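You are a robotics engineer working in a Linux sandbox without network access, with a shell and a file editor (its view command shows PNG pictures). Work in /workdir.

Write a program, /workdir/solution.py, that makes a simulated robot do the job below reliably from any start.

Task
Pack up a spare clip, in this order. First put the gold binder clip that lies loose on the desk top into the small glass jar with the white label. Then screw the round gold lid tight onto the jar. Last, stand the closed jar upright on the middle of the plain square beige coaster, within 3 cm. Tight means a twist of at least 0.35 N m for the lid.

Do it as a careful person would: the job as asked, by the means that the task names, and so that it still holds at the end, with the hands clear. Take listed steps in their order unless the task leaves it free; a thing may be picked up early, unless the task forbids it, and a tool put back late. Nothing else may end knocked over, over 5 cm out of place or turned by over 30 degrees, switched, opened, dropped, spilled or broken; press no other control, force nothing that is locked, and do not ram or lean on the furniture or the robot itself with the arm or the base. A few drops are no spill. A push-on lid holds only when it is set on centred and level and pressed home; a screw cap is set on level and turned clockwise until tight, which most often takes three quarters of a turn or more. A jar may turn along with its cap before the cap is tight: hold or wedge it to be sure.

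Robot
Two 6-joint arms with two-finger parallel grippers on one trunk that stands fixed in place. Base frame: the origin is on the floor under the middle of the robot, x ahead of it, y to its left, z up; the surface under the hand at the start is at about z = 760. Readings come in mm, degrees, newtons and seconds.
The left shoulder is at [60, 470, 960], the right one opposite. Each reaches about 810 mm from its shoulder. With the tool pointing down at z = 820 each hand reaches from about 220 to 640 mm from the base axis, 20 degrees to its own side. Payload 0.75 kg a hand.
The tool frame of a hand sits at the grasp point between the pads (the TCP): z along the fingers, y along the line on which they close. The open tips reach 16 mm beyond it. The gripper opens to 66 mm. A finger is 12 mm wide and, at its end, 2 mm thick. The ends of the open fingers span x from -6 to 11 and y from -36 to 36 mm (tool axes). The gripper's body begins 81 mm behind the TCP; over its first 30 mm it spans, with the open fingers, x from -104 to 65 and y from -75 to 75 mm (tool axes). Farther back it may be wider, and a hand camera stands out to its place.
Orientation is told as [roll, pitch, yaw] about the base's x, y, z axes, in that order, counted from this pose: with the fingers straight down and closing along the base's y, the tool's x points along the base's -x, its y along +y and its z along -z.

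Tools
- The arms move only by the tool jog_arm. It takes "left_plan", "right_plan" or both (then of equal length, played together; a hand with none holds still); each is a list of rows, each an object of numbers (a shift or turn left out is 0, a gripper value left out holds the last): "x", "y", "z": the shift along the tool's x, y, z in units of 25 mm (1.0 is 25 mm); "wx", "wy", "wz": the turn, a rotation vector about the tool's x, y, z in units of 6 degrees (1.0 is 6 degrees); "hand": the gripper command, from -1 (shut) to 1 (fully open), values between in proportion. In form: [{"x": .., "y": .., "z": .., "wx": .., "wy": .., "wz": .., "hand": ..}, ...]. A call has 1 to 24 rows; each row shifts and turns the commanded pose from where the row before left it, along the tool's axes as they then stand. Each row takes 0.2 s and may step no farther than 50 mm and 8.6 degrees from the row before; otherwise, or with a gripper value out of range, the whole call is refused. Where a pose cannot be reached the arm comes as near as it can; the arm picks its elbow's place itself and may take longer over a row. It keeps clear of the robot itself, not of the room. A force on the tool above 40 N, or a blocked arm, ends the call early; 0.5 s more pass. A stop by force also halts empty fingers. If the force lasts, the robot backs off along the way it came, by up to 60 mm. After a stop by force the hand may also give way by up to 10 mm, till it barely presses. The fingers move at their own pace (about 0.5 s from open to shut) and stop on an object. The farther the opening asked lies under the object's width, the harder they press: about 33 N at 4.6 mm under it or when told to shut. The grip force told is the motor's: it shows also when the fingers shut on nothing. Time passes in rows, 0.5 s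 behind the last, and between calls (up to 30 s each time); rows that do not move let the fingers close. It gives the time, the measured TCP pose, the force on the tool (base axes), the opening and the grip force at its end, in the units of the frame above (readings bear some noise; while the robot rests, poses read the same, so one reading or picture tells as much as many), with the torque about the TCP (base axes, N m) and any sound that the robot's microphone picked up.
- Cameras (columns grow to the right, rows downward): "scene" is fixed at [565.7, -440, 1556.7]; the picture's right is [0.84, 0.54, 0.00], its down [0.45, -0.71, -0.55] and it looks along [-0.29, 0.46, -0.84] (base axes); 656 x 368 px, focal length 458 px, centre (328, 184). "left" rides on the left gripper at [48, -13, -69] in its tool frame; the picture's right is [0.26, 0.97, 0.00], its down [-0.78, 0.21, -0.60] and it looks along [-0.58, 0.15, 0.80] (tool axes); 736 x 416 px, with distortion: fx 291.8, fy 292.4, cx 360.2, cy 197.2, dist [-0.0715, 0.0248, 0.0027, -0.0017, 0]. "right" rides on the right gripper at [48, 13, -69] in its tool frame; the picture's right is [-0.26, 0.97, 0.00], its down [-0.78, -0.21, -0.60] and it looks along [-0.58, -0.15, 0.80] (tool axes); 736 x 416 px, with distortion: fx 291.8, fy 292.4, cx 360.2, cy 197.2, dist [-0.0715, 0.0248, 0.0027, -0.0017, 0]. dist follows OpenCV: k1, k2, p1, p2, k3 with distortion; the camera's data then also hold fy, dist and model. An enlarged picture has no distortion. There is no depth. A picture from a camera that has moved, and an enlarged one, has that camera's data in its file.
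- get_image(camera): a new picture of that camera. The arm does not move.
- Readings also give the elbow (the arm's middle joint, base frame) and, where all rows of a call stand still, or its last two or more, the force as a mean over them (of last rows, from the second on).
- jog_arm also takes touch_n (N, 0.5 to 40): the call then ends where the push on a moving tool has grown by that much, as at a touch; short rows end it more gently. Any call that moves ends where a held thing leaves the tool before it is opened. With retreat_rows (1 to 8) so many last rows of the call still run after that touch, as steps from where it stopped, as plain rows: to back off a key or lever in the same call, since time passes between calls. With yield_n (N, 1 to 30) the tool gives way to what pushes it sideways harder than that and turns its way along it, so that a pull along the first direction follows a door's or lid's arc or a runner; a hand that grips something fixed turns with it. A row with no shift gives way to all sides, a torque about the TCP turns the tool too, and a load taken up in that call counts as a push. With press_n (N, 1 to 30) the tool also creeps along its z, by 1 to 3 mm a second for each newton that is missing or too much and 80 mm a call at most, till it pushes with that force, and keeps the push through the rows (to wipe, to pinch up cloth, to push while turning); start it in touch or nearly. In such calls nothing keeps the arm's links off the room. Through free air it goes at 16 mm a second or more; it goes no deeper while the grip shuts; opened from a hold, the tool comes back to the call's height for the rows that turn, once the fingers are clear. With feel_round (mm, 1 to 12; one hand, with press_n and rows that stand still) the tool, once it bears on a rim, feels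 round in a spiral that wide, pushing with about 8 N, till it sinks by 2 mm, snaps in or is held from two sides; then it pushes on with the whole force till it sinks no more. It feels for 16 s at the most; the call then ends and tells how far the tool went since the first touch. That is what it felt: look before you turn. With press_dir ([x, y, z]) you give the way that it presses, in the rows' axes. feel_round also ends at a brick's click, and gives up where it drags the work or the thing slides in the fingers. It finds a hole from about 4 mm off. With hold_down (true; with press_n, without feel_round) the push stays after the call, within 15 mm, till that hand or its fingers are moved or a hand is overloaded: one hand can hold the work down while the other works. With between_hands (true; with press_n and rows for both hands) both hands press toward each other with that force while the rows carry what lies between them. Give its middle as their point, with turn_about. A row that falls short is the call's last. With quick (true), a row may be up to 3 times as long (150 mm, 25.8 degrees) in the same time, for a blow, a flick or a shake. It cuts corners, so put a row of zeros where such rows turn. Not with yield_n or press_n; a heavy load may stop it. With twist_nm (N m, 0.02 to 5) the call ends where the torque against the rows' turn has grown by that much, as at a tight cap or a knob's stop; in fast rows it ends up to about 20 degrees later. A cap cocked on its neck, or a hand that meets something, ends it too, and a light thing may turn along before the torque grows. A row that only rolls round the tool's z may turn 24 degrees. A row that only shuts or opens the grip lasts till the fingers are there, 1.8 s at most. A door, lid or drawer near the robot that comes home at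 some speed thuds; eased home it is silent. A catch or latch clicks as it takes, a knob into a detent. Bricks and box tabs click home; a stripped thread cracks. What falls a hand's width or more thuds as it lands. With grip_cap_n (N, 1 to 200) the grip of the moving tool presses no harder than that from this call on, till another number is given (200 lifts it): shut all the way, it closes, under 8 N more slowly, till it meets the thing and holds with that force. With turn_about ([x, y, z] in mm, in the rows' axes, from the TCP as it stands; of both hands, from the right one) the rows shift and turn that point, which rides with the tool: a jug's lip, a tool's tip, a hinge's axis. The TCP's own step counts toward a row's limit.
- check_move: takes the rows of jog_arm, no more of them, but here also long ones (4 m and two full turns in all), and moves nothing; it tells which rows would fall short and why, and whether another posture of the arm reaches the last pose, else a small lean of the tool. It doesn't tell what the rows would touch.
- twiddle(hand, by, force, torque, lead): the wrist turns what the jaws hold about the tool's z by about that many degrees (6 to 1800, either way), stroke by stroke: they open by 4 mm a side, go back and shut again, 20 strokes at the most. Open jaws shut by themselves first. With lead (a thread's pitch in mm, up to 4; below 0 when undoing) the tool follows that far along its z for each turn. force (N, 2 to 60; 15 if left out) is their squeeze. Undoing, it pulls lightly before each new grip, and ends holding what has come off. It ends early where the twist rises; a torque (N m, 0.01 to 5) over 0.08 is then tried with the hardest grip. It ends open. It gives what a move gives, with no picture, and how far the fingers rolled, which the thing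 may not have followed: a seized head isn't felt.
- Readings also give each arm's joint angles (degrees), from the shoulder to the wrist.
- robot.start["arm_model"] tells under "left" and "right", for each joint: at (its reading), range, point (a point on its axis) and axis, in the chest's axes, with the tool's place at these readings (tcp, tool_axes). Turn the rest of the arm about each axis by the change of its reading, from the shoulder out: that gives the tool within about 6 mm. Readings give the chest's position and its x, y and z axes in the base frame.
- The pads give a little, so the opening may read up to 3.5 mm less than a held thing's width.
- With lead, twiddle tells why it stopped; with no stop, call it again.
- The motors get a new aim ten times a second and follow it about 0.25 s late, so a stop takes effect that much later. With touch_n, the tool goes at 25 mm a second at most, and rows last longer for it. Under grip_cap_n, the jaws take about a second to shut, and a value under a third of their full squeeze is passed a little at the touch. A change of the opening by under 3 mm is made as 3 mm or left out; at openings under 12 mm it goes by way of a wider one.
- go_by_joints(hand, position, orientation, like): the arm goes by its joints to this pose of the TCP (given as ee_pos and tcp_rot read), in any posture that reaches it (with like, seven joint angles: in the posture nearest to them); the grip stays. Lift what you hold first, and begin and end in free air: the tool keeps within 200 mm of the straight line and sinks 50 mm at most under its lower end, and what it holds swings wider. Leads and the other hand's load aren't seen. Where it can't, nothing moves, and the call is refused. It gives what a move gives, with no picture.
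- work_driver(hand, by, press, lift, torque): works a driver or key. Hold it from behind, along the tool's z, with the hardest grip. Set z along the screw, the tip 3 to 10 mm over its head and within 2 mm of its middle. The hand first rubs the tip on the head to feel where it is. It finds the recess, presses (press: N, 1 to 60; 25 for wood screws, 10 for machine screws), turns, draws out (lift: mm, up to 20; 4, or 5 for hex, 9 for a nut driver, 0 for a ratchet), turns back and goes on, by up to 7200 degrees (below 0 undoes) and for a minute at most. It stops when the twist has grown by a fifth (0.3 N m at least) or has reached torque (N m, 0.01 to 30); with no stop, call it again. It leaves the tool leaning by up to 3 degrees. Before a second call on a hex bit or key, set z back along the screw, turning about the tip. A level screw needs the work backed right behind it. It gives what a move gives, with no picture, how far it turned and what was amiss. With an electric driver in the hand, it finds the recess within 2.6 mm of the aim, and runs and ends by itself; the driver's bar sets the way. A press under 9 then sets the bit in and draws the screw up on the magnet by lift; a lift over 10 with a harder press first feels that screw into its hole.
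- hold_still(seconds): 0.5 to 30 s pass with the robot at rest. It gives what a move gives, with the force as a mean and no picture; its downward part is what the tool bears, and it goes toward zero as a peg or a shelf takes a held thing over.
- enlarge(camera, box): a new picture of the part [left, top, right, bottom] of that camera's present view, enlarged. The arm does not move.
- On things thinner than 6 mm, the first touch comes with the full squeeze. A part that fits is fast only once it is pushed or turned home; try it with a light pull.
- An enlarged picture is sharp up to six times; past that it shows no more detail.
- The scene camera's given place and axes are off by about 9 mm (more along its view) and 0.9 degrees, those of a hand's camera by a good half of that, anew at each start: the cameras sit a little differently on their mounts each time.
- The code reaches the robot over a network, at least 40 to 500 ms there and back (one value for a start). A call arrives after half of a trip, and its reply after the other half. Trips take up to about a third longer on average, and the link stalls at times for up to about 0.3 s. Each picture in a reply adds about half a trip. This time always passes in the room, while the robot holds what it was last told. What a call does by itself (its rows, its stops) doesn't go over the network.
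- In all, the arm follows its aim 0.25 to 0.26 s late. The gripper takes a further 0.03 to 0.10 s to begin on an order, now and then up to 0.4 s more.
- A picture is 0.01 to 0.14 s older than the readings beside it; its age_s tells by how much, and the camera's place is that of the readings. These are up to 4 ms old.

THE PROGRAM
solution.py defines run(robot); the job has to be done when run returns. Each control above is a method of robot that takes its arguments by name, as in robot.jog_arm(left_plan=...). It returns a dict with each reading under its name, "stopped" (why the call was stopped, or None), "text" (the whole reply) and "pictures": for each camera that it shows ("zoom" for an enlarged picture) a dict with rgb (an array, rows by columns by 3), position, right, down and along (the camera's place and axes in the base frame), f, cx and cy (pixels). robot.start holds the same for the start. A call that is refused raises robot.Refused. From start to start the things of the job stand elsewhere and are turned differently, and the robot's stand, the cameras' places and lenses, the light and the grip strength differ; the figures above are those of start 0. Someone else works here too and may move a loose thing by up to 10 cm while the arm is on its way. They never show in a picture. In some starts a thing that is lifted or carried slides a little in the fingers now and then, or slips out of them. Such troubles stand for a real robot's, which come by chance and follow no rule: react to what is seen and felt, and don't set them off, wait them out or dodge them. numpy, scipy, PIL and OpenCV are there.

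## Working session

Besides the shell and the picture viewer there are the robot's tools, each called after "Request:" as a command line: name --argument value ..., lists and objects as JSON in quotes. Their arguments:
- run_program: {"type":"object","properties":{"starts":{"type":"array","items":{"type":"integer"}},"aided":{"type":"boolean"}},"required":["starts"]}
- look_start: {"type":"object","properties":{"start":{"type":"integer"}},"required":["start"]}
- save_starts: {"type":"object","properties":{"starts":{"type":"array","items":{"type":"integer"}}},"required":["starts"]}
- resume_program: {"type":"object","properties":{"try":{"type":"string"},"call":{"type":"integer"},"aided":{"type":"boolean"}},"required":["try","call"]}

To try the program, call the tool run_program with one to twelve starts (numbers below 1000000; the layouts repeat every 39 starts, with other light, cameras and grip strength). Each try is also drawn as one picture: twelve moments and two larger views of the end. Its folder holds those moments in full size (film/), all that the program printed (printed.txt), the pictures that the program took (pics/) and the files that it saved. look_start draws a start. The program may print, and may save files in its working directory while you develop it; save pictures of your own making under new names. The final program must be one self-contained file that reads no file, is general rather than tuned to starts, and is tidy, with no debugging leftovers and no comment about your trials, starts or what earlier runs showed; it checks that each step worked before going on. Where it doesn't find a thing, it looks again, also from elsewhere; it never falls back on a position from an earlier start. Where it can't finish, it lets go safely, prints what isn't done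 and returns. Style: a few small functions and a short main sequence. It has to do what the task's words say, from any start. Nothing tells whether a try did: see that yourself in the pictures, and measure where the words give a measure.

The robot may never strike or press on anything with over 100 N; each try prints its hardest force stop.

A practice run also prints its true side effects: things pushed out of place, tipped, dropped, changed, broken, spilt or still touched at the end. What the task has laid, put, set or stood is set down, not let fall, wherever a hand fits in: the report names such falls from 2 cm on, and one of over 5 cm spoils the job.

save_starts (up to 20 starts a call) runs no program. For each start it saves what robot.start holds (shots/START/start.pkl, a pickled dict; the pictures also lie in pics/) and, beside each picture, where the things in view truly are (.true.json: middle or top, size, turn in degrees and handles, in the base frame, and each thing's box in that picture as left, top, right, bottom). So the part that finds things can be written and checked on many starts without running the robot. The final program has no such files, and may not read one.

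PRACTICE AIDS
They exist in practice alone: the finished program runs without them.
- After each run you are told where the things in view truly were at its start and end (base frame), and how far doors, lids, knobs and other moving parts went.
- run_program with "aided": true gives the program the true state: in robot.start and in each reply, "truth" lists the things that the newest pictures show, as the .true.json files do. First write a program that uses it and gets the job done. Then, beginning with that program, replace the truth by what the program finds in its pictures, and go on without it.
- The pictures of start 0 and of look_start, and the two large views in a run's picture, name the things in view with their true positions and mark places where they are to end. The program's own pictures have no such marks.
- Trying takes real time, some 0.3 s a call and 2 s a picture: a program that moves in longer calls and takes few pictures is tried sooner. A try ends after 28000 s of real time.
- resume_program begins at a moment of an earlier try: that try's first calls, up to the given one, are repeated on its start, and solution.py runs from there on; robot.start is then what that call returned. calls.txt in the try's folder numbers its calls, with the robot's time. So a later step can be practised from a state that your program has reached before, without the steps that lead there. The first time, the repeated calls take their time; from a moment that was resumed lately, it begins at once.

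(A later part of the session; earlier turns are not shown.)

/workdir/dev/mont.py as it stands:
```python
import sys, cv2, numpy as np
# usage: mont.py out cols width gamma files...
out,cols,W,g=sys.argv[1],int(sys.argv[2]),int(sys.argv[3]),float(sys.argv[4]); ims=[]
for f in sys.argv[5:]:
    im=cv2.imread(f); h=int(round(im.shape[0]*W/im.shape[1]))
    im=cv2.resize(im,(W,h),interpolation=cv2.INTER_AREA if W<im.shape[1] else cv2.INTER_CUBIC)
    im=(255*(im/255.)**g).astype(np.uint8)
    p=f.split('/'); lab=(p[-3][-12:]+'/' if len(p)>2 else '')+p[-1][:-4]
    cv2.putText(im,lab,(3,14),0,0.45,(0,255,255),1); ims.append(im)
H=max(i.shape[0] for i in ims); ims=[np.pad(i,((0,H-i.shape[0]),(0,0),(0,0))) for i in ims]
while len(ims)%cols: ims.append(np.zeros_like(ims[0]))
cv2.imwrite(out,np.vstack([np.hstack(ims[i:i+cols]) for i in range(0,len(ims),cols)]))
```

```bash
cd /workdir && sed -n 330,700p solution.py
```

```text
def fit_clip(view, guess):
    """Place, axes and match of the clip lying near a guess; its wire handles tell which way it points."""
    light = view.light()
    wires = np.abs(light - blur(light, 1.5 * view.scale(guess))) > 0.12

    def merit(fit):
        place, axes, match = fit
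        handles = view.outline(place + HANDLES_SHAPE @ axes.T) & ~view.outline(place + CLIP_SHAPE @ axes.T, 2)
        return match + wires[handles].sum() / max(handles.sum(), 1)

    return max((fit_solid(view, CLIP_SHAPE, guess, turn(UP * yaw), [5, 5, 4, 0, 0, 25]) for yaw in range(0, 360, 60)),
               key=merit)


def tip_corners(view, opening):
    """For each finger: where its tip's sharp corner belongs, and the pixel at which it shows."""
    light = blur(view.rgb.max(axis=2), 1.0)
    dark = ndimage.binary_opening(light < 0.4 * np.percentile(light, 70), np.ones((3, 3)))
    pixels = np.argwhere(dark)[:, ::-1]
    corners, shown = [], []
    for side in (-1, 1):
        corner = view.tcp + view.tool @ (TIP_CORNER + [0, side * opening / 2, 0])
        expected = view.pixel(corner)
        outward = view.pixel(corner + view.tool @ [1, -0.7 * side, 0]) - expected
        near = pixels[np.linalg.norm(pixels - expected, axis=1) < 15 * view.scale(corner)]
        require(len(near), "the fingertips do not show")
        corners.append(corner)
        shown.append(near[np.argmax(near @ outward)])
    return np.array(corners), np.array(shown)


# ---------------------------------------------------------------- hands

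def clear_height(axes):
    """How high a tool with these axes has to be for the whole hand to pass over everything."""
    return CLEAR_HEIGHT - (HAND_CORNERS @ axes[2]).min()


class Hand:
    """One arm with its camera.

    Its readings tell shifts well, but the tool leans by some degrees; `leans` makes up for that, for each posture.
    Its joints stick until their aim is some way ahead of them; `stride` makes up for that.
    """

    def __init__(self, robot, side):
        self.robot, self.side, self.reading = robot, side, robot.start
        self.model = robot.start["arm_model"][side]
        self.chest = np.array(robot.start["chest position"])
        self.shoulder = self.chest + self.model["point"][1]
        self.outer = np.sign(self.shoulder[1])
        self.rest = np.array([260.0, self.outer * 340, 980.0])
        self.leans, self.posture = {"down": np.eye(3)}, "down"
        self.partner = self.taken_from = None
        self.camera = View(robot.start["pictures"][side])
        tcp, tool = self.pose()
        self.mount, self.mount_axes = (self.camera.place - tcp) @ tool, tool.T @ self.camera.axes
        self.mount_error = np.zeros(3)

    @property
    def lean(self):
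        return self.leans.get(self.posture, self.leans["down"])

    def read(self, name):
        return np.array(self.reading[f"{self.side}_{name}"], float)

    def pose(self):
        tool = Rotation.from_euler("xyz", self.read("tcp_rot"), degrees=True).as_matrix() @ TOOL_DOWN
        return self.read("ee_pos"), self.lean @ tool

    def jacobian(self):
        """Shift (mm) and turn (rad) of the tool for a turn (rad) of each joint that moves."""
        rotation, offset, columns = np.eye(3), self.chest, []
        for joint in (0, 1, 3, 4, 5, 6):
            axis, point = unit(np.array(self.model["axis"][joint])), np.array(self.model["point"][joint])
            pivot = offset + rotation @ point
            columns.append([*np.cross(rotation @ axis, self.read("ee_pos") - pivot), *rotation @ axis])
            rotation = rotation @ turn(axis * (self.read("joint angles")[joint] - self.model["at"][joint]))
            offset = pivot - rotation @ point
        return np.array(columns).T

    def joint_turns(self, place, axes, lever=200.0, bounds=(-np.inf, np.inf)):
        """About how far (rad) each joint has to turn to reach a pose; a turn counts like a shift on that lever."""
        tcp, tool = self.pose()
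        weights = np.array([1, 1, 0.5, lever, lever, lever])
        change = np.r_[place - tcp, np.radians(turn_vector(axes @ tool.T))]
        return lsq_linear(self.jacobian() * weights[:, None], change * weights, bounds).x

    def nearly(self, place, axes):
        """The pose nearest to this one that the arm reaches without turning its sticky shoulder back."""
        bounds = np.array([[-1.0], [1.0]]).repeat(6, axis=1)
        bounds[int(self.play()[1] < np.mean(self.dead_band(), axis=0)[1]), 1] = 0
        tcp, tool = self.pose()
        change = self.jacobian() @ self.joint_turns(place, axes, 50.0, bounds)
        return tcp + change[:3], turn(np.degrees(change[3:])) @ tool

    def dead_band(self):
        """How far (rad) each joint's aim can be behind and ahead of it before it slides; stretching widens that."""
        tcp, tool = self.pose()
        lifting = 0.95 + apart(tcp + tool @ WRIST, self.shoulder) / 830
        return -np.radians([0.12, lifting, 0.45, 0.2, 0.2, 0.03]), np.radians([0.12, 0.77, 0.36, 0.2, 0.2, 0.03])

    def play(self):
        """How far (rad) each joint's aim is ahead of it now, by the friction that shows in the force and torque."""
        jacobian = self.jacobian()
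        at_wrist = jacobian[:3] + np.cross(jacobian[3:].T, self.pose()[1] @ WRIST).T
        torques = np.r_[self.read("contact_force") @ at_wrist[:, :3] / 1000, self.read("torque") @ jacobian[3:, 3:]]
        return np.clip(-JOINT_GIVE * torques, *np.radians([-2.5, 2.0]))

    def jog(self, rows, **options):
        """Run rows; tells why they were stopped, if they were."""
        self.reading = self.robot.jog_arm(**{f"{self.side}_plan": rows}, **options)
        return self.reading["stopped"]

    def press(self, rows, force, **options):
        """Run rows while pushing straight down; tells why they were stopped, if they were."""
        return self.jog(rows, press_n=force, press_dir=(-UP @ self.pose()[1]).tolist(), **options)

    def relax(self):
        """End a push: the joints' own friction stops this move at once, and a stop puts the aim where the tool is."""
        self.jog([{"z": -0.06}] * 8, touch_n=0.5)

    def stride(self, place, axes, pace):
        """One straight pass to a pose, with the joints' play taken up at its start."""
        tcp, tool = start, start_axes = self.pose()
        spin, turns = turn_vector(axes @ tool.T), self.joint_turns(place, axes)
        play, (behind, ahead) = self.play(), self.dead_band()
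        wanted = np.where(np.abs(turns) > np.radians(0.12), np.where(turns > 0, ahead, behind), play.clip(behind, ahead))
        extra = self.jacobian() @ (wanted - play)
        count, rows = int(max(np.linalg.norm(place - tcp) / pace, np.linalg.norm(spin) / 5.5)) + 1, []
        for part in np.linspace(0, 1, count + 1):
            point = start + (place - start) * part + extra[:3]
            frame = turn(np.degrees(extra[3:])) @ turn(spin * part) @ start_axes
            step = np.r_[(point - tcp) @ self.lean.T @ tool / 25, turn_vector(tool.T @ frame) / 6]
            rows.append(dict(zip(("x", "y", "z", "wx", "wy", "wz"), step.tolist())))
            tcp, tool = point, frame
        for first in range(0, len(rows), 23):
            stopped = self.jog(rows[first:first + 23] + [{}])
            require(not stopped, f"the {self.side} arm was stopped: {stopped}")

    def move(self, place, axes=None, within=15.0, pace=25.0):
        """Go straight to a pose, and correct until the tool is within so many mm of it or makes no headway."""
        aim = goal = place, self.pose()[1] if axes is None else axes
        error = np.inf
        for _ in range(10):
            self.stride(*aim, pace)
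            before, error = error, pose_error(self.pose(), goal)
            if error < within or error > max(0.8 * before, within + 4):
                break
            easy = self.nearly(*goal)
            aim = easy if pose_error(easy, goal) < 0.8 * within else goal
        require(error < within + 3, f"the {self.side} arm cannot reach {place.round()}")

    def swing(self, place, axes, bend):
        """Go by the joints, which lets the wrist pass through straight, to a pose with the wrist bent about so far."""
        before = self.read("joint angles")
        orientation = Rotation.from_matrix(self.lean.T @ axes @ TOOL_DOWN).as_euler("xyz", degrees=True)
        self.reading = self.robot.go_by_joints(hand=self.side, position=place.tolist(), orientation=orientation.tolist(),
                                               like=[*before[:4].tolist(), 0, bend, 0])
        require(not self.reading["stopped"], f"the {self.side} arm was stopped: {self.reading['stopped']}")

    def travel(self, place, axes, within=15.0, posture="down"):
        """Go to a pose above everything on the desk; wide turns go by way of a pose with the fingers down.

        The other hand makes way first, unless it holds the jar from the side.
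        """
        if place is not self.rest and self.partner.posture != "side":
            self.partner.park()
        tcp, tool = self.pose()
        if tcp[2] < clear_height(tool) - 15:
            self.move(at_height(tcp, clear_height(tool)))
        if posture != self.posture or np.linalg.norm(turn_vector(axes @ tool.T)) > 100:
            yaw = self.outward((tcp + place) / 2)
            station = at_height(self.shoulder + 470 * level(yaw), CLEAR_HEIGHT + 60)
            if self.posture == "side":
                self.move(station, within=25)
            self.swing(station, fingers_down(yaw), bend=80)
            if posture == "side":
                self.swing(station, axes, bend=-30)
        self.posture = posture
        if place[2] < clear_height(axes) - 15:
            self.move(at_height(place, clear_height(axes)), axes)
        self.move(place, axes, within)

    def park(self):
        if np.linalg.norm(self.pose()[0] - self.rest) > 30:
            self.travel(self.rest, TOOL_DOWN, within=25)

    def grip(self, opening):
        self.jog([{"hand": 2 * opening / FULL_OPENING - 1}])
        return self.read("width")

    def outward(self, place):
        return heading(place - self.shoulder)

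    def reaching(self, axes, places, offset=PINCH):
        """These tool axes, leaning outward as far as it takes to bring a point of the tool to each of the places."""
        across = np.cross(level(self.outward(np.mean(places, axis=0))), UP)
        for tilt in range(46):
            leaning = turn(across * tilt) @ axes
            if np.linalg.norm(places + leaning @ (WRIST - offset) - self.shoulder, axis=-1).max() < WRIST_REACH:
                break
        return leaning

    def face(self, point, offset, within=15.0):
        """Travel until a point lies at that offset in the tool's axes, with the fingers about down."""
        axes = self.reaching(fingers_down(self.outward(point)), [point], np.array(offset))
        self.travel(point - axes @ offset, axes, within)

    def look(self, point, radius):
        """An enlarged picture of so many mm around a point, with the tool's pose at that moment."""
        tcp, tool = self.pose()
        self.camera.place, self.camera.axes = tcp + tool @ (self.mount + self.mount_error), tool @ self.mount_axes
        size = np.array(self.camera.rgb.shape[1::-1])
        half = size / 2 * np.clip(2 * radius * self.camera.scale(point) / size[1], 1 / 6, 1)
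        middle = np.clip(self.camera.pixel(point), half, size - half)
        box = np.round(np.r_[middle - half, middle + half]).astype(int).tolist()
        view = View(self.robot.enlarge(camera=self.side, box=box)["pictures"]["zoom"])
        read_tool = view.axes @ self.mount_axes.T
        view.tcp, view.tool = view.place - read_tool @ self.mount, self.lean @ read_tool
        view.place, view.axes = view.tcp + view.tool @ (self.mount + self.mount_error), view.tool @ self.mount_axes
        return view

    def calibrate(self):
        """Find where the camera sits on the hand, from the fingertips; only they stay dark over changing ground."""
        self.grip(FULL_OPENING)
        brightest = 0
        for x, y in ((300, 200), (360, 170), (330, 130)):
            self.travel(np.array([x, self.outer * y, CLEAR_HEIGHT + 20]), TOOL_DOWN)
            tcp, tool = self.pose()
            view = self.look(tcp + tool @ PINCH, 34)
            view.rgb = brightest = np.maximum(brightest, view.rgb)
        corners, shown = tip_corners(view, self.read("width"))
        fit = least_squares(lambda error: (view.pixel(corners - view.tool @ error) - shown).ravel(), np.zeros(3))
        self.mount_error = self.mount_error + fit.x

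    def take(self, point, axes, widths):
        """Move the open fingers in until they would pinch at the point, shut them and check the width held."""
        place = point - axes @ PINCH
        self.move(place - 14 * axes[:, 2], axes, within=2, pace=12)
        self.move(place, axes, within=2, pace=7)
        require(widths[0] < self.grip(0) < widths[1], f"the {self.side} hand missed its grip")
        self.taken_from = self.pose()

    def release(self):
        """Open the fingers and draw them clear."""
        self.taken_from = None
        self.grip(FULL_OPENING)
        tcp, tool = self.pose()
        if tcp[2] < CLEAR_HEIGHT - 20:
            self.move(tcp - 55 * tool[:, 2], pace=15)

    def put_back(self):
        """Set down what the hand still carries where it was taken."""
        if self.taken_from is not None and self.read("width") > 5:
            place, axes = self.taken_from
            if self.pose()[0][2] > place[2] + 50:
                self.travel(place + 25 * UP, axes)
            self.move(place + 25 * UP, axes, pace=15)
            self.move(place, axes, within=3, pace=8)


class Desk:
    """The two hands, where things were seen, and for each thing the places where it may be, likeliest first."""

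    def __init__(self, robot):
        self.hands = self.left, self.right = Hand(robot, "left"), Hand(robot, "right")
        self.left.partner, self.right.partner = self.right, self.left
        self.leads = {thing: [] for thing in (CLIP, LID, OPEN_JAR, CLOSED_JAR, COASTER)}
        self.seen, self.jar, self.clip_taker = {}, OPEN_JAR, None

    def nearest(self, place):
        return min(self.hands, key=lambda hand: apart(place, hand.shoulder))

    def survey(self, x):
        """Look over the desk from three places at this distance from the robot."""
        views = []
        for hand, y in ((self.right, -170), (self.left, -10), (self.left, 150)):
            hand.face(np.array([x, y, DESK]), [0, 0, 240], within=25)
            tcp, tool = hand.pose()
            for ahead in (60, 240):
                middle = tcp + tool @ [-ahead, 0, 240]
                views.append((hand.look(middle, 130), middle))
        for thing in self.leads:
            matches = sorted((scan(view, thing, middle, 240) for view, middle in views), key=lambda match: -match[0])
            self.leads[thing] = [place for score, place in matches[:4] if score > 0.7 * thing.least]

    def locate(self, thing, hand=None):
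        """The place of a thing, as seen just now by a hand above it."""
        for lookout in (None, 240, 380, 300):
            if lookout:
                self.survey(lookout)
            while self.leads[thing]:
                lead = self.leads[thing].pop(0)
                looker = hand or self.nearest(lead)
                looker.face(lead, [-45, 0, 190 - thing.height / 2])
                score, place = scan(looker.look(lead, 100), thing, lead, 150)
                if score > thing.least:
                    self.expect(thing, place)
                    return place
        raise Trouble(f"the {thing.name} is not to be seen")

    def expect(self, thing, place):
        self.seen[thing] = at_height(place, DESK + thing.height)
        self.leads[thing] = [self.seen[thing]]

    def place(self, thing):
        return self.seen[thing] if thing in self.seen else self.locate(thing)


# ---------------------------------------------------------------- close looks

def measure_ring(hand, guess, across, along, tilt, least):
    """The centre of the jar's ring, seen from where the hand is. The ring is level, so it tells the tool's lean."""
    view = hand.look(guess, RING_RADIUS + 8 + across)
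    centre, axis, score = fit_ring(view, guess, across, along, tilt)
    righting = tilt_onto(axis, UP)
    require(score > least and (righting @ hand.lean)[2, 2] > 0.98, "the jar is not where it was")
    hand.leans[hand.posture] = righting @ hand.lean
    return view.tcp + righting @ (centre - view.tcp)


def sight_ring(hand, ring, axes, posture="down"):
    """The centre of the jar's ring, from two looks from above with these tool axes."""
    away = unit(UP + level(heading(axes[:, 0] - axes[:, 2])) * 0.4)
    hand.travel(ring + 85 * away, axes, 8, posture)
    ring = measure_ring(hand, ring, 45, 18, 4, least=0.5)
    hand.move(ring + 56 * away, axes, within=3)
    return measure_ring(hand, ring, 8, 6, 2, least=0.5)


def sight_jar(desk, hand):
    """The centre of the jar's ring, seen with the fingers down."""
    ring = desk.locate(OPEN_JAR, hand)
    return sight_ring(hand, ring, hand.reaching(fingers_down(hand.outward(ring)), [ring + 70 * UP]))


def sight_lid(hand, foot, axes, distances):
    """The middle of the lid's lower edge, from looks with these tool axes at these distances."""
    for distance in distances:
        hand.move(foot - axes @ [2, 0, distance], axes, within=distance / 14)
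        spread = distance / 12
        foot, _, match = fit_solid(hand.look(foot, 30 + 2 * spread), LID_SHAPE, foot, np.eye(3), [spread] * 3 + [0] * 3)
        require(match > 0.7, "the lid is not where it was")
    return foot


def sight_held(hand, shape, place, axes, spread):
    """Place and axes, in the tool's frame, of a gold solid in the fingers, given where it should be."""
    tcp, tool = hand.pose()
    view = hand.look(tcp + tool @ place, np.abs(shape).max() + 12)
    place, axes, match = fit_solid(view, shape, view.tcp + view.tool @ place, view.tool @ axes, spread)
    require(match > 0.6, "what the hand took is not in its fingers as it should be")
    return (place - view.tcp) @ view.tool, view.tool.T @ axes


def over_mouth(ring, corners, gap):
    """The place for a tool whose load, with its corners lying so from it, is to end this far above the jar's mouth."""
    lowest = corners[:, 2].min()
    end = corners[corners[:, 2] < lowest + 6].mean(axis=0)
    return at_height(ring - end, ring[2] + RIM + gap - lowest)


def sight_mouth(hand, ring, hidden):
    """The centre of the jar's ring, seen past a held gold solid with these corners in the tool's frame."""
    view = hand.look(ring, 38)
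    view.hide(view.tcp + hidden @ view.tool.T, 1)
    ring, _, score = fit_ring(view, ring, 6, 0, 0)
    require(score > 0.2, "the jar is not where it was")
    return ring
```

```bash
cd /workdir && sed -n 700,1030p solution.py
```

```text
def bring_to_mouth(hand, ring, gold, solid, held, tool, posture="down"):
    """Bring a held thing high over the jar's mouth; gives the ring's centre and the thing's place in the tool's frame.

    `gold` and `solid` are the corners of its gold part and of all of it, `held` is its place and axes in that frame.
    """
    place, axes = held
    hand.travel(over_mouth(ring, (place + solid @ axes.T) @ tool.T, 30), tool, 3, posture)
    place, _ = sight_held(hand, gold, place, axes, [2, 2, 1, 0, 0, 0])
    return sight_mouth(hand, ring, place + gold @ axes.T), place


def sight_closed_jar(desk, hand):
    """The place of the upright, closed jar, and that of the coaster if it lies under or close beside it."""
    top = desk.locate(CLOSED_JAR, hand)
    view = hand.look(top - 50 * UP, 125)
    lid, _, match = fit_solid(view, LID_SHAPE, top - LID.height * UP, np.eye(3), [4, 4, 6, 0, 0, 0])
    require(match > 0.7 and lid[2] > DESK + 55, "the jar does not stand upright")
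    view.hide(at_height(lid, DESK) + JAR_SHAPE, 5)
    score, coaster = scan(view, COVERED_COASTER, lid, 100)
    return lid, coaster if score > COVERED_COASTER.least else None


def tipped_yaw(hand, ring):
    """The yaw for a hand that is tipped over beside the jar, at which its body lies over the free strip."""
    return min((hand.outward(ring) + way * 135 for way in (-1, 1)),
               key=lambda yaw: abs((ring + 150 * level(yaw))[0] - FREE_STRIP))


def clip_shows_in_jar(hand, ring, yaw=None):
    """Look straight down into the jar: a gold patch of the clip's size has to show on its bottom."""
    axes = fingers_down(tipped_yaw(hand, ring) if yaw is None else yaw) @ turn([0, 50, 0])
    for across in (40, 10):
        hand.travel(ring + 140 * UP - axes @ (hand.mount + hand.mount_error), axes, 4, "tipped")
        view = hand.look(ring, 35 + across)
        ring, _, score = fit_ring(view, ring, across, 10, 2)
        require(score > 0.4, "the jar is not where it was")
    area = view.colours()[0][view.outline(ring + circle(RING_RADIUS - 4))].sum() / view.scale(ring - 62 * UP) ** 2
    return 100 < area < 650


# ---------------------------------------------------------------- the steps

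def carry_jar(desk, hand, goal):
    """Take the jar by its top and stand it, carried low, with its foot at the goal."""
    top = desk.locate(desk.jar, hand)
    end = goal + UP * desk.jar.height
    axes = hand.reaching(fingers_down(hand.outward((top + end) / 2)), [top + 45 * UP, end + 45 * UP])
    if desk.jar is OPEN_JAR:
        point = sight_ring(hand, top, axes) + 4 * UP
    else:
        hand.travel(top - axes @ [0, 0, 80], axes)
        point = sight_lid(hand, top - LID.height * UP, axes, (85, 48)) + 2 * UP
    hand.take(point, axes, (38, 50))
    tcp, tool = hand.pose()
    end_tcp = tcp + at_height(goal - point, goal[2] - DESK)
    hand.move(tcp + 26 * UP, within=5, pace=10)
    hand.move(end_tcp + 24 * UP, tool, within=4, pace=15)
    hand.move(end_tcp + 6 * UP, tool, within=2, pace=8)
    hand.stride(end_tcp - 4 * UP, tool, pace=4)
    desk.expect(desk.jar, end)
    hand.release()


def make_room(desk, reaches, others):
    """See to it that the jar stands within these reaches of the hands, and off the others: (place, distance)."""
    jar = desk.locate(desk.jar)
    carrier = desk.nearest(jar)

    def margin(spots):
        return np.min([reach - apart(spots, hand.shoulder) for hand, reach in reaches.items()]
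                      + [apart(spots, place) - room for place, room in others]
                      + [spots[..., 0] - (FREE_STRIP - 40)], axis=0)

    if margin(jar) < 0:
        spots = np.mgrid[280:480:5, -200:200:5, DESK:DESK + 1].reshape(3, -1).T
        merit = np.minimum(np.minimum(margin(spots), 660 - apart(spots, carrier.shoulder)), 20)
        carry_jar(desk, carrier, spots[np.argmax(merit - 0.02 * apart(spots, WORK_SPOT))])


def sight_clip(desk, hand=None):
    """Place and axes of the clip, seen from well above."""
    place = desk.locate(CLIP, hand) - CLIP.height * UP
    hand = hand or desk.nearest(place)
    hand.face(place, [-10, 0, 140], within=8)
    place, axes, match = fit_clip(hand.look(place, 40), place)
    require(match > 0.55, "the clip is not where it was")
    return place, axes


def clip_grasp(hand, place, axes):
    """Tool axes that close across the clip's width, pitched so that it can be stood on end afterwards.

    At the desk's front edge they lean away from the robot's stand.
    """
    outward = hand.outward(place)
    off_the_stand = turn([0, max(DESK_FRONT + 52 - place[0], 0) / 2.5, 0])
    return off_the_stand @ fingers_down(outward + (heading(axes[:, 0]) - outward + 90) % 180 - 90) @ turn([0, -20, 0])


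def pick_clip(desk, hand):
    """Take the clip by the two sides of its body; gives its place and axes in the tool's frame."""
    place, axes = sight_clip(desk, hand)
    hand.grip(46)
    tool = hand.reaching(clip_grasp(hand, place, axes), [place])
    hand.travel(place - 135 * tool[:, 2], tool)
    for distance in (85, 48):
        hand.move(place + 4 * UP - tool @ [2, 0, distance], tool, within=3)
        place, axes, match = fit_solid(hand.look(place, 32), CLIP_SHAPE, place, axes, [distance / 14] * 2 + [3, 0, 0, 5])
        require(match > 0.6, "the clip is not where it was")
        tool = hand.reaching(clip_grasp(hand, place, axes), [place])
    pinch = place + axes @ [4, 0, 5 + 14 * abs(tool[2, 1])] - 2 * tool[:, 0]
    hand.take(pinch, tool, (CLIP_WIDTH - 4, CLIP_WIDTH + 3))
    tcp, tool = hand.pose()
    axes = tilt_onto(axes[:, 1], tool[:, 1] * np.sign(tool[:, 1] @ axes[:, 1])) @ axes
    hand.move(tcp + 20 * UP, pace=10)
    return sight_held(hand, CLIP_SHAPE, (place - tcp) @ tool, tool.T @ axes, [2, 2, 1, 0, 0, 0])


def on_end(axes, yaw):
    """Tool axes at about this yaw that stand the clip, held with these axes, on the end away from the hand."""
    tool = fingers_down(yaw) @ turn([0, 70, 0])
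    return tilt_onto(tool @ axes[:, 0] * -np.sign(axes[0, 0]), -UP) @ tool


def lower_clip(hand, ring, held, tool):
    """Lower the end of the held clip into the jar's mouth; if it lands on the rim, lift it and aim afresh."""
    ring, place = bring_to_mouth(hand, ring, CLIP_SHAPE, CLIP_BOX, held, tool, "tipped")
    corners = (place + CLIP_BOX @ held[1].T) @ tool.T
    for _ in range(4):
        hand.move(over_mouth(ring, corners, 6), tool, within=2, pace=8)
        ring = sight_mouth(hand, ring, place + CLIP_SHAPE @ held[1].T)
        hand.move(over_mouth(ring, corners, 5), tool, within=1.2, pace=8)
        hand.move(over_mouth(ring, corners, -5), tool, within=2, pace=5)
        if hand.pose()[0][2] < over_mouth(ring, corners, -2)[2]:
            return ring
    raise Trouble("the clip does not go into the jar's mouth")


def put_clip_in_jar(desk):
    """The jar's mouth is too narrow for the clip to pass flat, so it goes in end first."""
    if desk.clip_taker and clip_shows_in_jar(desk.clip_taker, desk.locate(OPEN_JAR, desk.clip_taker)):
        return
    place, axes = sight_clip(desk)
    hand = min(desk.hands, key=lambda one: max(np.linalg.norm(place + clip_grasp(one, place, axes) @ (WRIST - PINCH)
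                                                              - one.shoulder), WRIST_REACH - 15))
    grasp = hand.reaching(clip_grasp(hand, place, axes), [place])
    make_room(desk, {hand: 660}, [(place - 70 * grasp[:, 2], 110), (desk.locate(LID), 70), (desk.place(COASTER), 95)])
    ring = sight_jar(desk, hand)
    yaw = tipped_yaw(hand, ring)
    ring = sight_ring(hand, ring, on_end(grasp.T @ axes, yaw), "tipped")
    held, desk.clip_taker = pick_clip(desk, hand), hand
    ring = lower_clip(hand, ring, held, on_end(held[1], yaw))
    hand.taken_from = None
    hand.grip(CLIP_WIDTH + 14)
    hand.move(hand.pose()[0] + 35 * UP, pace=12)
    hand.grip(FULL_OPENING)
    require(clip_shows_in_jar(hand, ring, yaw), "the clip does not show in the jar")


def hold_jar(hand, ring):
    """Grip the jar's body from the side, so flat that the hand's bracket stays out of the other hand's way.

    The lean seen from above tells how far the wrist is off its readings, and so where the jar will seem to be.
    """
    yaw = hand.outward(ring)
    ahead = level(yaw)
    axes = turn(np.cross(ahead, UP) * 77) @ fingers_down(yaw)
    wrist = hand.jacobian()[:, 3:5]
    wrist_errors = np.linalg.solve(wrist[3:5], np.radians(turn_vector(hand.lean))[:2])
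    hand.travel(ring - 100 * ahead + 60 * UP, axes, 8, "side")
    error = hand.jacobian()[:, 3:5] @ wrist_errors
    ring, hand.leans["side"] = ring + wrist[:3] @ wrist_errors - error[:3], turn(np.degrees(error[3:]))
    for back, down, slack in ((85, 7, (36, 0, 3)), (54, 10, (12, 12, 3)), (38, 14, (6, 4, 1.5))):
        hand.move(ring - back * ahead - down * UP, axes, within=3, pace=15)
        ring = measure_ring(hand, ring, *slack, least=0.2)
    hand.move(ring - 19 * UP - axes @ [2, 0, 8], axes, within=2, pace=8)
    require(abs(hand.grip(0) - JAR_WIDTH) < 4, "the hand missed the jar")


def pick_lid(hand, lid, axes):
    """Take the lid off the desk; gives its place and axes in the tool's frame."""
    foot = lid - LID.height * UP
    hand.travel(foot - axes @ [2, 0, 135], axes)
    foot = sight_lid(hand, foot, axes, (135, 75, 42))
    hand.take(foot + 4 * UP, axes, LID_GRIP)
    tcp, tool = hand.pose()
    return (foot - tcp) @ tool, tool.T


def seat_lid(hand, lid, ring, yaw):
    """Set the lid over the jar's neck, with the hand at this yaw; gives the middle of its lower edge."""
    outward = hand.outward(lid)
    axes, swivel = hand.reaching(fingers_down(outward), [lid]), turn(UP * (yaw - outward))
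    ring = sight_ring(hand, ring, swivel @ axes)
    held = pick_lid(hand, lid, axes)
    tool = swivel @ held[1].T
    ring, place = bring_to_mouth(hand, ring, LID_SHAPE, LID_SHAPE, held, tool)
    hand.move(over_mouth(ring, (place + LID_SHAPE @ held[1].T) @ tool.T, 10), tool, within=1.5, pace=8)
    above, axes = hand.pose()
    for radius in (5, 6, 7):
        hand.stride(above - 14 * UP, axes, pace=5)
        for seeking in ({}, {"feel_round": radius}):
            hand.press([{}] * 6, 5, **seeking)
            require(hand.read("width") > LID_RADIUS, "the lid slipped out of the fingers")
            tcp, tool = hand.pose()
            foot = tcp + tool @ place
            if foot[2] - ring[2] < RIM - 2:
                hand.relax()
                hand.release()
                return foot
        hand.relax()
        hand.move(tcp + 12 * UP, within=4, pace=8)
        hand.move(above, axes, within=1.5, pace=8)
    raise Trouble("the lid does not go over the neck")


def twist(hand):
    """The clockwise torque of the wrist, as a mean at rest."""
    hand.jog([{}] * 4)
    return -hand.read("torque") @ hand.lean.T @ hand.pose()[1][:, 2]


def tighten(hand, friction):
    """Turn on in small steps up to the wanted twist, or until the jar gives way; gives the most that the lid took."""
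    best = 0.0
    for step in range(16):
        hand.jog([{"wz": 0.2}])
        best = max(best, twist(hand) - friction)
        if best > (TWIST_WANTED if step < 7 else TWIST_ENOUGH):
            break
    return best


def screw_lid(hand, foot, yaw):
    """Turn the lid clockwise, in quarter turns from this yaw; once it resists, grip afresh and tighten it."""
    axes = fingers_down(yaw)
    hand.travel(foot - axes @ [2, 0, 75], axes)
    foot = sight_lid(hand, foot, axes, (75, 48))
    resisted, friction = False, WRIST_FRICTION[0]
    for _ in range(14):
        hand.take(foot + 3 * UP, axes, LID_GRIP)
        hand.taken_from = None
        if resisted:
            if tighten(hand, friction) > TWIST_ENOUGH:
                return
            resisted = False
        elif hand.press([{"wz": 1}] * 15, 4, twist_nm=0.3):
            resisted = True
        else:
            friction = np.clip(twist(hand), friction, WRIST_FRICTION[1])
        hand.relax()
        hand.grip(FULL_OPENING)
    raise Trouble("the lid does not get tight")


def close_jar(desk):
    """The right hand holds the jar; the left works the lid, at yaws where the two hands do not meet."""
    left, right = desk.hands
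    lidless = desk.jar is OPEN_JAR
    lid = desk.locate(LID, left) if lidless else None
    make_room(desk, {left: 555, right: 660}, [(desk.place(COASTER), 95)] + ([(lid, 105)] if lidless else []))
    ring = sight_jar(desk, right) if lidless else at_height(desk.locate(CLOSED_JAR, right), DESK + RING_HEIGHT)
    hold_jar(right, ring)
    foot, holder_yaw = ring + LID_SEAT * UP, right.outward(ring)
    if lidless:
        foot = seat_lid(left, lid, ring, holder_yaw - 135)
        desk.jar = CLOSED_JAR
    desk.expect(CLOSED_JAR, foot)
    screw_lid(left, foot, min(holder_yaw + 40, left.outward(ring) + 160))
    left.release()
    left.park()
    right.release()
    right.park()


def stand_jar_on_coaster(desk):
    hand = desk.nearest(desk.place(COASTER))
    make_room(desk, {hand: 680}, [])
    for _ in range(4):
        jar, coaster = sight_closed_jar(desk, hand)
        if coaster is not None and apart(jar, coaster) < 15:
            return
        carry_jar(desk, hand, desk.locate(COASTER, hand) if coaster is None else coaster)
    raise Trouble("the jar is not on the coaster's middle")


def prepare(desk):
    for hand in desk.hands:
        hand.calibrate()


def attempt(desk, step, refused):
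    """Try a step a few times, letting go safely after each failure; tells whether it worked."""
    for _ in range(8):
        try:
            step(desk)
            return True
        except (Trouble, refused) as trouble:
            print(f"Retreating: {trouble}")
            clear_hands(desk, refused)
    return False


def clear_hands(desk, refused):
    for hand in desk.hands:
        for action in (hand.put_back, hand.release, hand.park):
            try:
                action()
            except (Trouble, refused) as trouble:
                print(f"While retreating: {trouble}")


def run(robot):
    desk = Desk(robot)
    steps = [prepare, put_clip_in_jar, close_jar, stand_jar_on_coaster]
    while steps and attempt(desk, steps[0], robot.Refused):
        steps.pop(0)
    clear_hands(desk, robot.Refused)
    print("Not done: " + ", ".join(step.__name__.replace("_", " ") for step in steps) if steps else "Done.")
```

```bash
cd /workdir && ls runs | tail -15 && d=$(ls -d runs/031*1140*) && ls $d && cat $d/printed.txt && grep -n "" $d/calls.txt | awk 'NR>=1' | sed -n 1,5p && wc -l $d/calls.txt && cat dev/solution_harness.py
```

```text
030_start35
030_start36
030_start37
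030_start38
030_start7
031_start1041
031_start1052
031_start1063
031_start1074
031_start1085
031_start1096
031_start1107
031_start1118
031_start1129
031_start1140
calls.txt
film
film.png
pics
printed.txt
solution.py
Retreating: the left arm was stopped: stopped in row 3 (left hand): the force on the tool passed its limit at 40 N (the readings are from after the stop); the commanded pose is now the measured one
Done.
1:1 1.0 s jog_arm
2:2 3.9 s jog_arm
3:3 6.6 s jog_arm
4:4 7.1 s enlarge
5:5 9.2 s jog_arm
320 runs/031_start1140/calls.txt
import sys; sys.path.insert(0,'/workdir/dev')
from harness import run
```

```bash
cd /workdir && d=runs/031_start1140 && sed -n 195,240p $d/calls.txt && ls $d/pics | tr '\n' ' ' && python3 - <<'E'
import json,glob
for f in sorted(glob.glob('/workdir/runs/031_start1140/pics/*.json')):
    n=int(f.split('/')[-1].split('_')[0])
    if 195<=n<=240:
        j=json.load(open(f)); print(f.split('/')[-1], j.get('position'), j.get('along'))
E
```

```text
195 369.7 s jog_arm
196 370.1 s enlarge
197 372.2 s jog_arm
198 372.7 s enlarge
199 375.2 s jog_arm
200 376.6 s jog_arm
201 380.7 s jog_arm
202 381.1 s enlarge
203 383.6 s jog_arm
204 384.1 s enlarge
205 386.1 s jog_arm
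206 388.7 s jog_arm
207 390.2 s jog_arm
208 391.8 s jog_arm
209 392.2 s enlarge
210 394.8 s jog_arm
211 395.2 s enlarge
212 397.5 s jog_arm
213 398.0 s enlarge
214 400.2 s jog_arm
215 402.0 s jog_arm
216 403.8 s jog_arm
217 406.4 s jog_arm
218 408.9 s jog_arm
219 410.4 s jog_arm
220 410.9 s enlarge
221 411.9 s enlarge
222 414.3 s jog_arm
223 415.9 s jog_arm
224 417.8 s jog_arm
225 419.9 s jog_arm
226 427.5 s jog_arm
227 428.9 s jog_arm
228 430.2 s jog_arm
229 432.3 s jog_arm
230 433.7 s go_by_joints
231 439.4 s jog_arm
232 442.0 s jog_arm
233 443.6 s jog_arm
234 444.0 s enlarge
235 446.2 s jog_arm
236 446.6 s enlarge
237 448.9 s jog_arm
238 450.9 s jog_arm
239 452.4 s jog_arm
240 454.2 s jog_arm
000_left.json 000_left.png 000_right.json 000_right.png 000_scene.json 000_scene.png 005_zoom.json 005_zoom.png 007_zoom.json 007_zoom.png 010_zoom.json 010_zoom.png 015_zoom.json 015_zoom.png 018_zoom.json 018_zoom.png 020_zoom.json 020_zoom.png 023_zoom.json 023_zoom.png 024_zoom.json 024_zoom.png 028_zoom.json 028_zoom.png 029_zoom.json 029_zoom.png 031_zoom.json 031_zoom.png 032_zoom.json 032_zoom.png 036_zoom.json 036_zoom.png 039_zoom.json 039_zoom.png 042_zoom.json 042_zoom.png 044_zoom.json 044_zoom.png 048_zoom.json 048_zoom.png 051_zoom.json 051_zoom.png 055_zoom.json 055_zoom.png 057_zoom.json 057_zoom.png 061_zoom.json 061_zoom.png 069_zoom.json 069_zoom.png 072_zoom.json 072_zoom.png 077_zoom.json 077_zoom.png 080_zoom.json 080_zoom.png 088_zoom.json 088_zoom.png 090_zoom.json 090_zoom.png 097_zoom.json 097_zoom.png 106_zoom.json 106_zoom.png 107_zoom.json 107_zoom.png 109_zoom.json 109_zoom.png 126_zoom.json 126_zoom.png 136_zoom.json 136_zoom.png 140_zoom.json 140_zoom.png 145_zoom.json 145_zoom.png 149_zoom.json 149_zoom.png 151_zoom.json 151_zoom.png 154_zoom.json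 154_zoom.png 156_zoom.json 156_zoom.png 172_zoom.json 172_zoom.png 174_zoom.json 174_zoom.png 177_zoom.json 177_zoom.png 184_zoom.json 184_zoom.png 187_zoom.json 187_zoom.png 189_zoom.json 189_zoom.png 193_zoom.json 193_zoom.png 195_zoom.json 195_zoom.png 211_zoom.json 211_zoom.png 213_zoom.json 213_zoom.png 217_zoom.json 217_zoom.png 219_zoom.json 219_zoom.png 221_zoom.json 221_zoom.png 229_zoom.json 229_zoom.png 232_zoom.json 232_zoom.png 234_zoom.json 234_zoom.png 239_zoom.json 239_zoom.png 241_zoom.json 241_zoom.png 246_zoom.json 246_zoom.png 248_zoom.json 248_zoom.png 250_zoom.json 250_zoom.png 258_zoom.json 258_zoom.png 259_zoom.json 259_zoom.png 273_zoom.json 273_zoom.png 275_zoom.json 275_zoom.png 332_zoom.json 332_zoom.png 336_zoom.json 336_zoom.png 337_zoom.json 337_zoom.png 339_zoom.json 339_zoom.png 341_zoom.json 341_zoom.png 344_zoom.json 344_zoom.png 346_zoom.json 346_zoom.png 361_zoom.json 361_zoom.png 362_zoom.json 362_zoom.png 195_zoom.json [334.4, 109.7, 961.1] [0.2062, -0.5059, -0.8376]
211_zoom.json [411.7, 148.3, 1029.2] [0.4458, -0.2587, -0.857]
213_zoom.json [291.8, 103.7, 1062.8] [0.3715, -0.3949, -0.8403]
217_zoom.json [299.9, -44.8, 1045.3] [0.4726, 0.5123, -0.7171]
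219_zoom.json [292.8, -37.5, 969.4] [0.4981, 0.5976, -0.6283]
221_zoom.json [297.5, -23.7, 944.2] [0.5088, 0.5834, -0.6332]
229_zoom.json [258.3, -99.6, 801.8] [0.5811, 0.6859, 0.4381]
232_zoom.json [266.1, -67.2, 793.0] [0.5985, 0.681, 0.422]
234_zoom.json [275.6, -52.0, 789.3] [0.5899, 0.6895, 0.4201]
239_zoom.json [329.6, 114.2, 983.7] [0.2145, -0.5008, -0.8386]
```

```bash
cd /workdir && d=runs/031_start1140 && python3 - <<'E'
import json,glob
for f in sorted(glob.glob('/workdir/runs/031_start1140/pics/*.json')):
    n=int(f.split('/')[-1].split('_')[0])
    if 120<=n<=260:
        j=json.load(open(f)); print(f.split('/')[-1], j.get('position'), j.get('along'), j.get('time'))
E
sed -n 150,200p $d/calls.txt | tr '\n' ';'; python3 dev/mont.py /tmp/m.png 3 480 1.0 $d/pics/{184,187,189,193,195,211}_zoom.png
```

```text
126_zoom.json [393.5, 23.5, 938.3] [0.4803, -0.2088, -0.8518] None
136_zoom.json [451.6, -1.9, 978.5] [0.2048, -0.1642, -0.965] None
140_zoom.json [441.6, -10.0, 974.7] [0.2071, -0.1681, -0.9638] None
145_zoom.json [385.5, 148.6, 1027.0] [0.4556, -0.2756, -0.8465] None
149_zoom.json [353.4, -83.4, 1052.9] [0.4936, 0.3693, -0.7874] None
151_zoom.json [354.8, -89.0, 1049.9] [0.5039, 0.3882, -0.7716] None
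154_zoom.json [370.8, -83.9, 975.8] [0.523, 0.4904, -0.6971] None
156_zoom.json [365.5, -79.7, 948.7] [0.5511, 0.5101, -0.6604] None
172_zoom.json [284.2, -48.2, 1044.6] [0.4546, 0.4961, -0.7397] None
174_zoom.json [292.3, -38.5, 978.2] [0.5062, 0.5825, -0.6359] None
177_zoom.json [300.3, -23.2, 949.6] [0.4847, 0.5642, -0.6684] None
184_zoom.json [257.0, -102.6, 803.3] [0.5798, 0.6883, 0.4361] None
187_zoom.json [265.8, -69.4, 794.0] [0.5903, 0.6818, 0.4321] None
189_zoom.json [277.1, -53.1, 791.5] [0.5934, 0.6845, 0.4234] None
193_zoom.json [326.0, 114.2, 986.5] [0.2365, -0.5035, -0.831] None
195_zoom.json [334.4, 109.7, 961.1] [0.2062, -0.5059, -0.8376] None
211_zoom.json [411.7, 148.3, 1029.2] [0.4458, -0.2587, -0.857] None
213_zoom.json [291.8, 103.7, 1062.8] [0.3715, -0.3949, -0.8403] None
217_zoom.json [299.9, -44.8, 1045.3] [0.4726, 0.5123, -0.7171] None
219_zoom.json [292.8, -37.5, 969.4] [0.4981, 0.5976, -0.6283] None
221_zoom.json [297.5, -23.7, 944.2] [0.5088, 0.5834, -0.6332] None
229_zoom.json [258.3, -99.6, 801.8] [0.5811, 0.6859, 0.4381] None
232_zoom.json [266.1, -67.2, 793.0] [0.5985, 0.681, 0.422] None
234_zoom.json [275.6, -52.0, 789.3] [0.5899, 0.6895, 0.4201] None
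239_zoom.json [329.6, 114.2, 983.7] [0.2145, -0.5008, -0.8386] None
241_zoom.json [338.3, 108.0, 963.2] [0.2057, -0.4984, -0.8422] None
246_zoom.json [445.6, 114.9, 967.0] [0.4381, -0.259, -0.8608] None
248_zoom.json [437.1, 116.6, 919.4] [0.4509, -0.2663, -0.8519] None
250_zoom.json [436.4, 116.9, 884.2] [0.4508, -0.2639, -0.8527] None
258_zoom.json [344.3, 90.3, 975.9] [0.2093, -0.5047, -0.8376] None
259_zoom.json [344.1, 90.3, 976.0] [0.2092, -0.5048, -0.8376] None
150 280.3 s jog_arm;151 282.3 s jog_arm;152 284.4 s jog_arm;153 284.8 s enlarge;154 287.2 s jog_arm;155 287.6 s enlarge;156 289.7 s jog_arm;157 290.1 s enlarge;158 292.6 s jog_arm;159 294.5 s jog_arm;160 298.6 s jog_arm;161 299.0 s enlarge;162 301.8 s jog_arm;163 302.2 s enlarge;164 304.4 s jog_arm;165 307.0 s jog_arm;166 308.8 s jog_arm;167 309.9 s jog_arm;168 311.5 s jog_arm;169 315.6 s jog_arm;170 316.9 s jog_arm;171 319.1 s jog_arm;172 321.4 s jog_arm;173 323.6 s jog_arm;174 327.1 s go_by_joints;175 330.8 s jog_arm;176 334.6 s jog_arm;177 335.0 s enlarge;178 337.8 s jog_arm;179 338.2 s enlarge;180 342.2 s jog_arm;181 346.3 s jog_arm;182 346.9 s enlarge;183 349.0 s jog_arm;184 349.5 s enlarge;185 352.2 s jog_arm;186 352.6 s enlarge;187 354.8 s jog_arm;188 356.3 s go_by_joints;189 359.8 s go_by_joints;190 361.3 s jog_arm;191 363.2 s jog_arm;192 365.4 s jog_arm;193 365.8 s enlarge;194 368.2 s jog_arm;195 369.7 s jog_arm;196 370.1 s enlarge;197 372.2 s jog_arm;198 372.7 s enlarge;199 375.2 s jog_arm;200 376.6 s jog_arm;
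```

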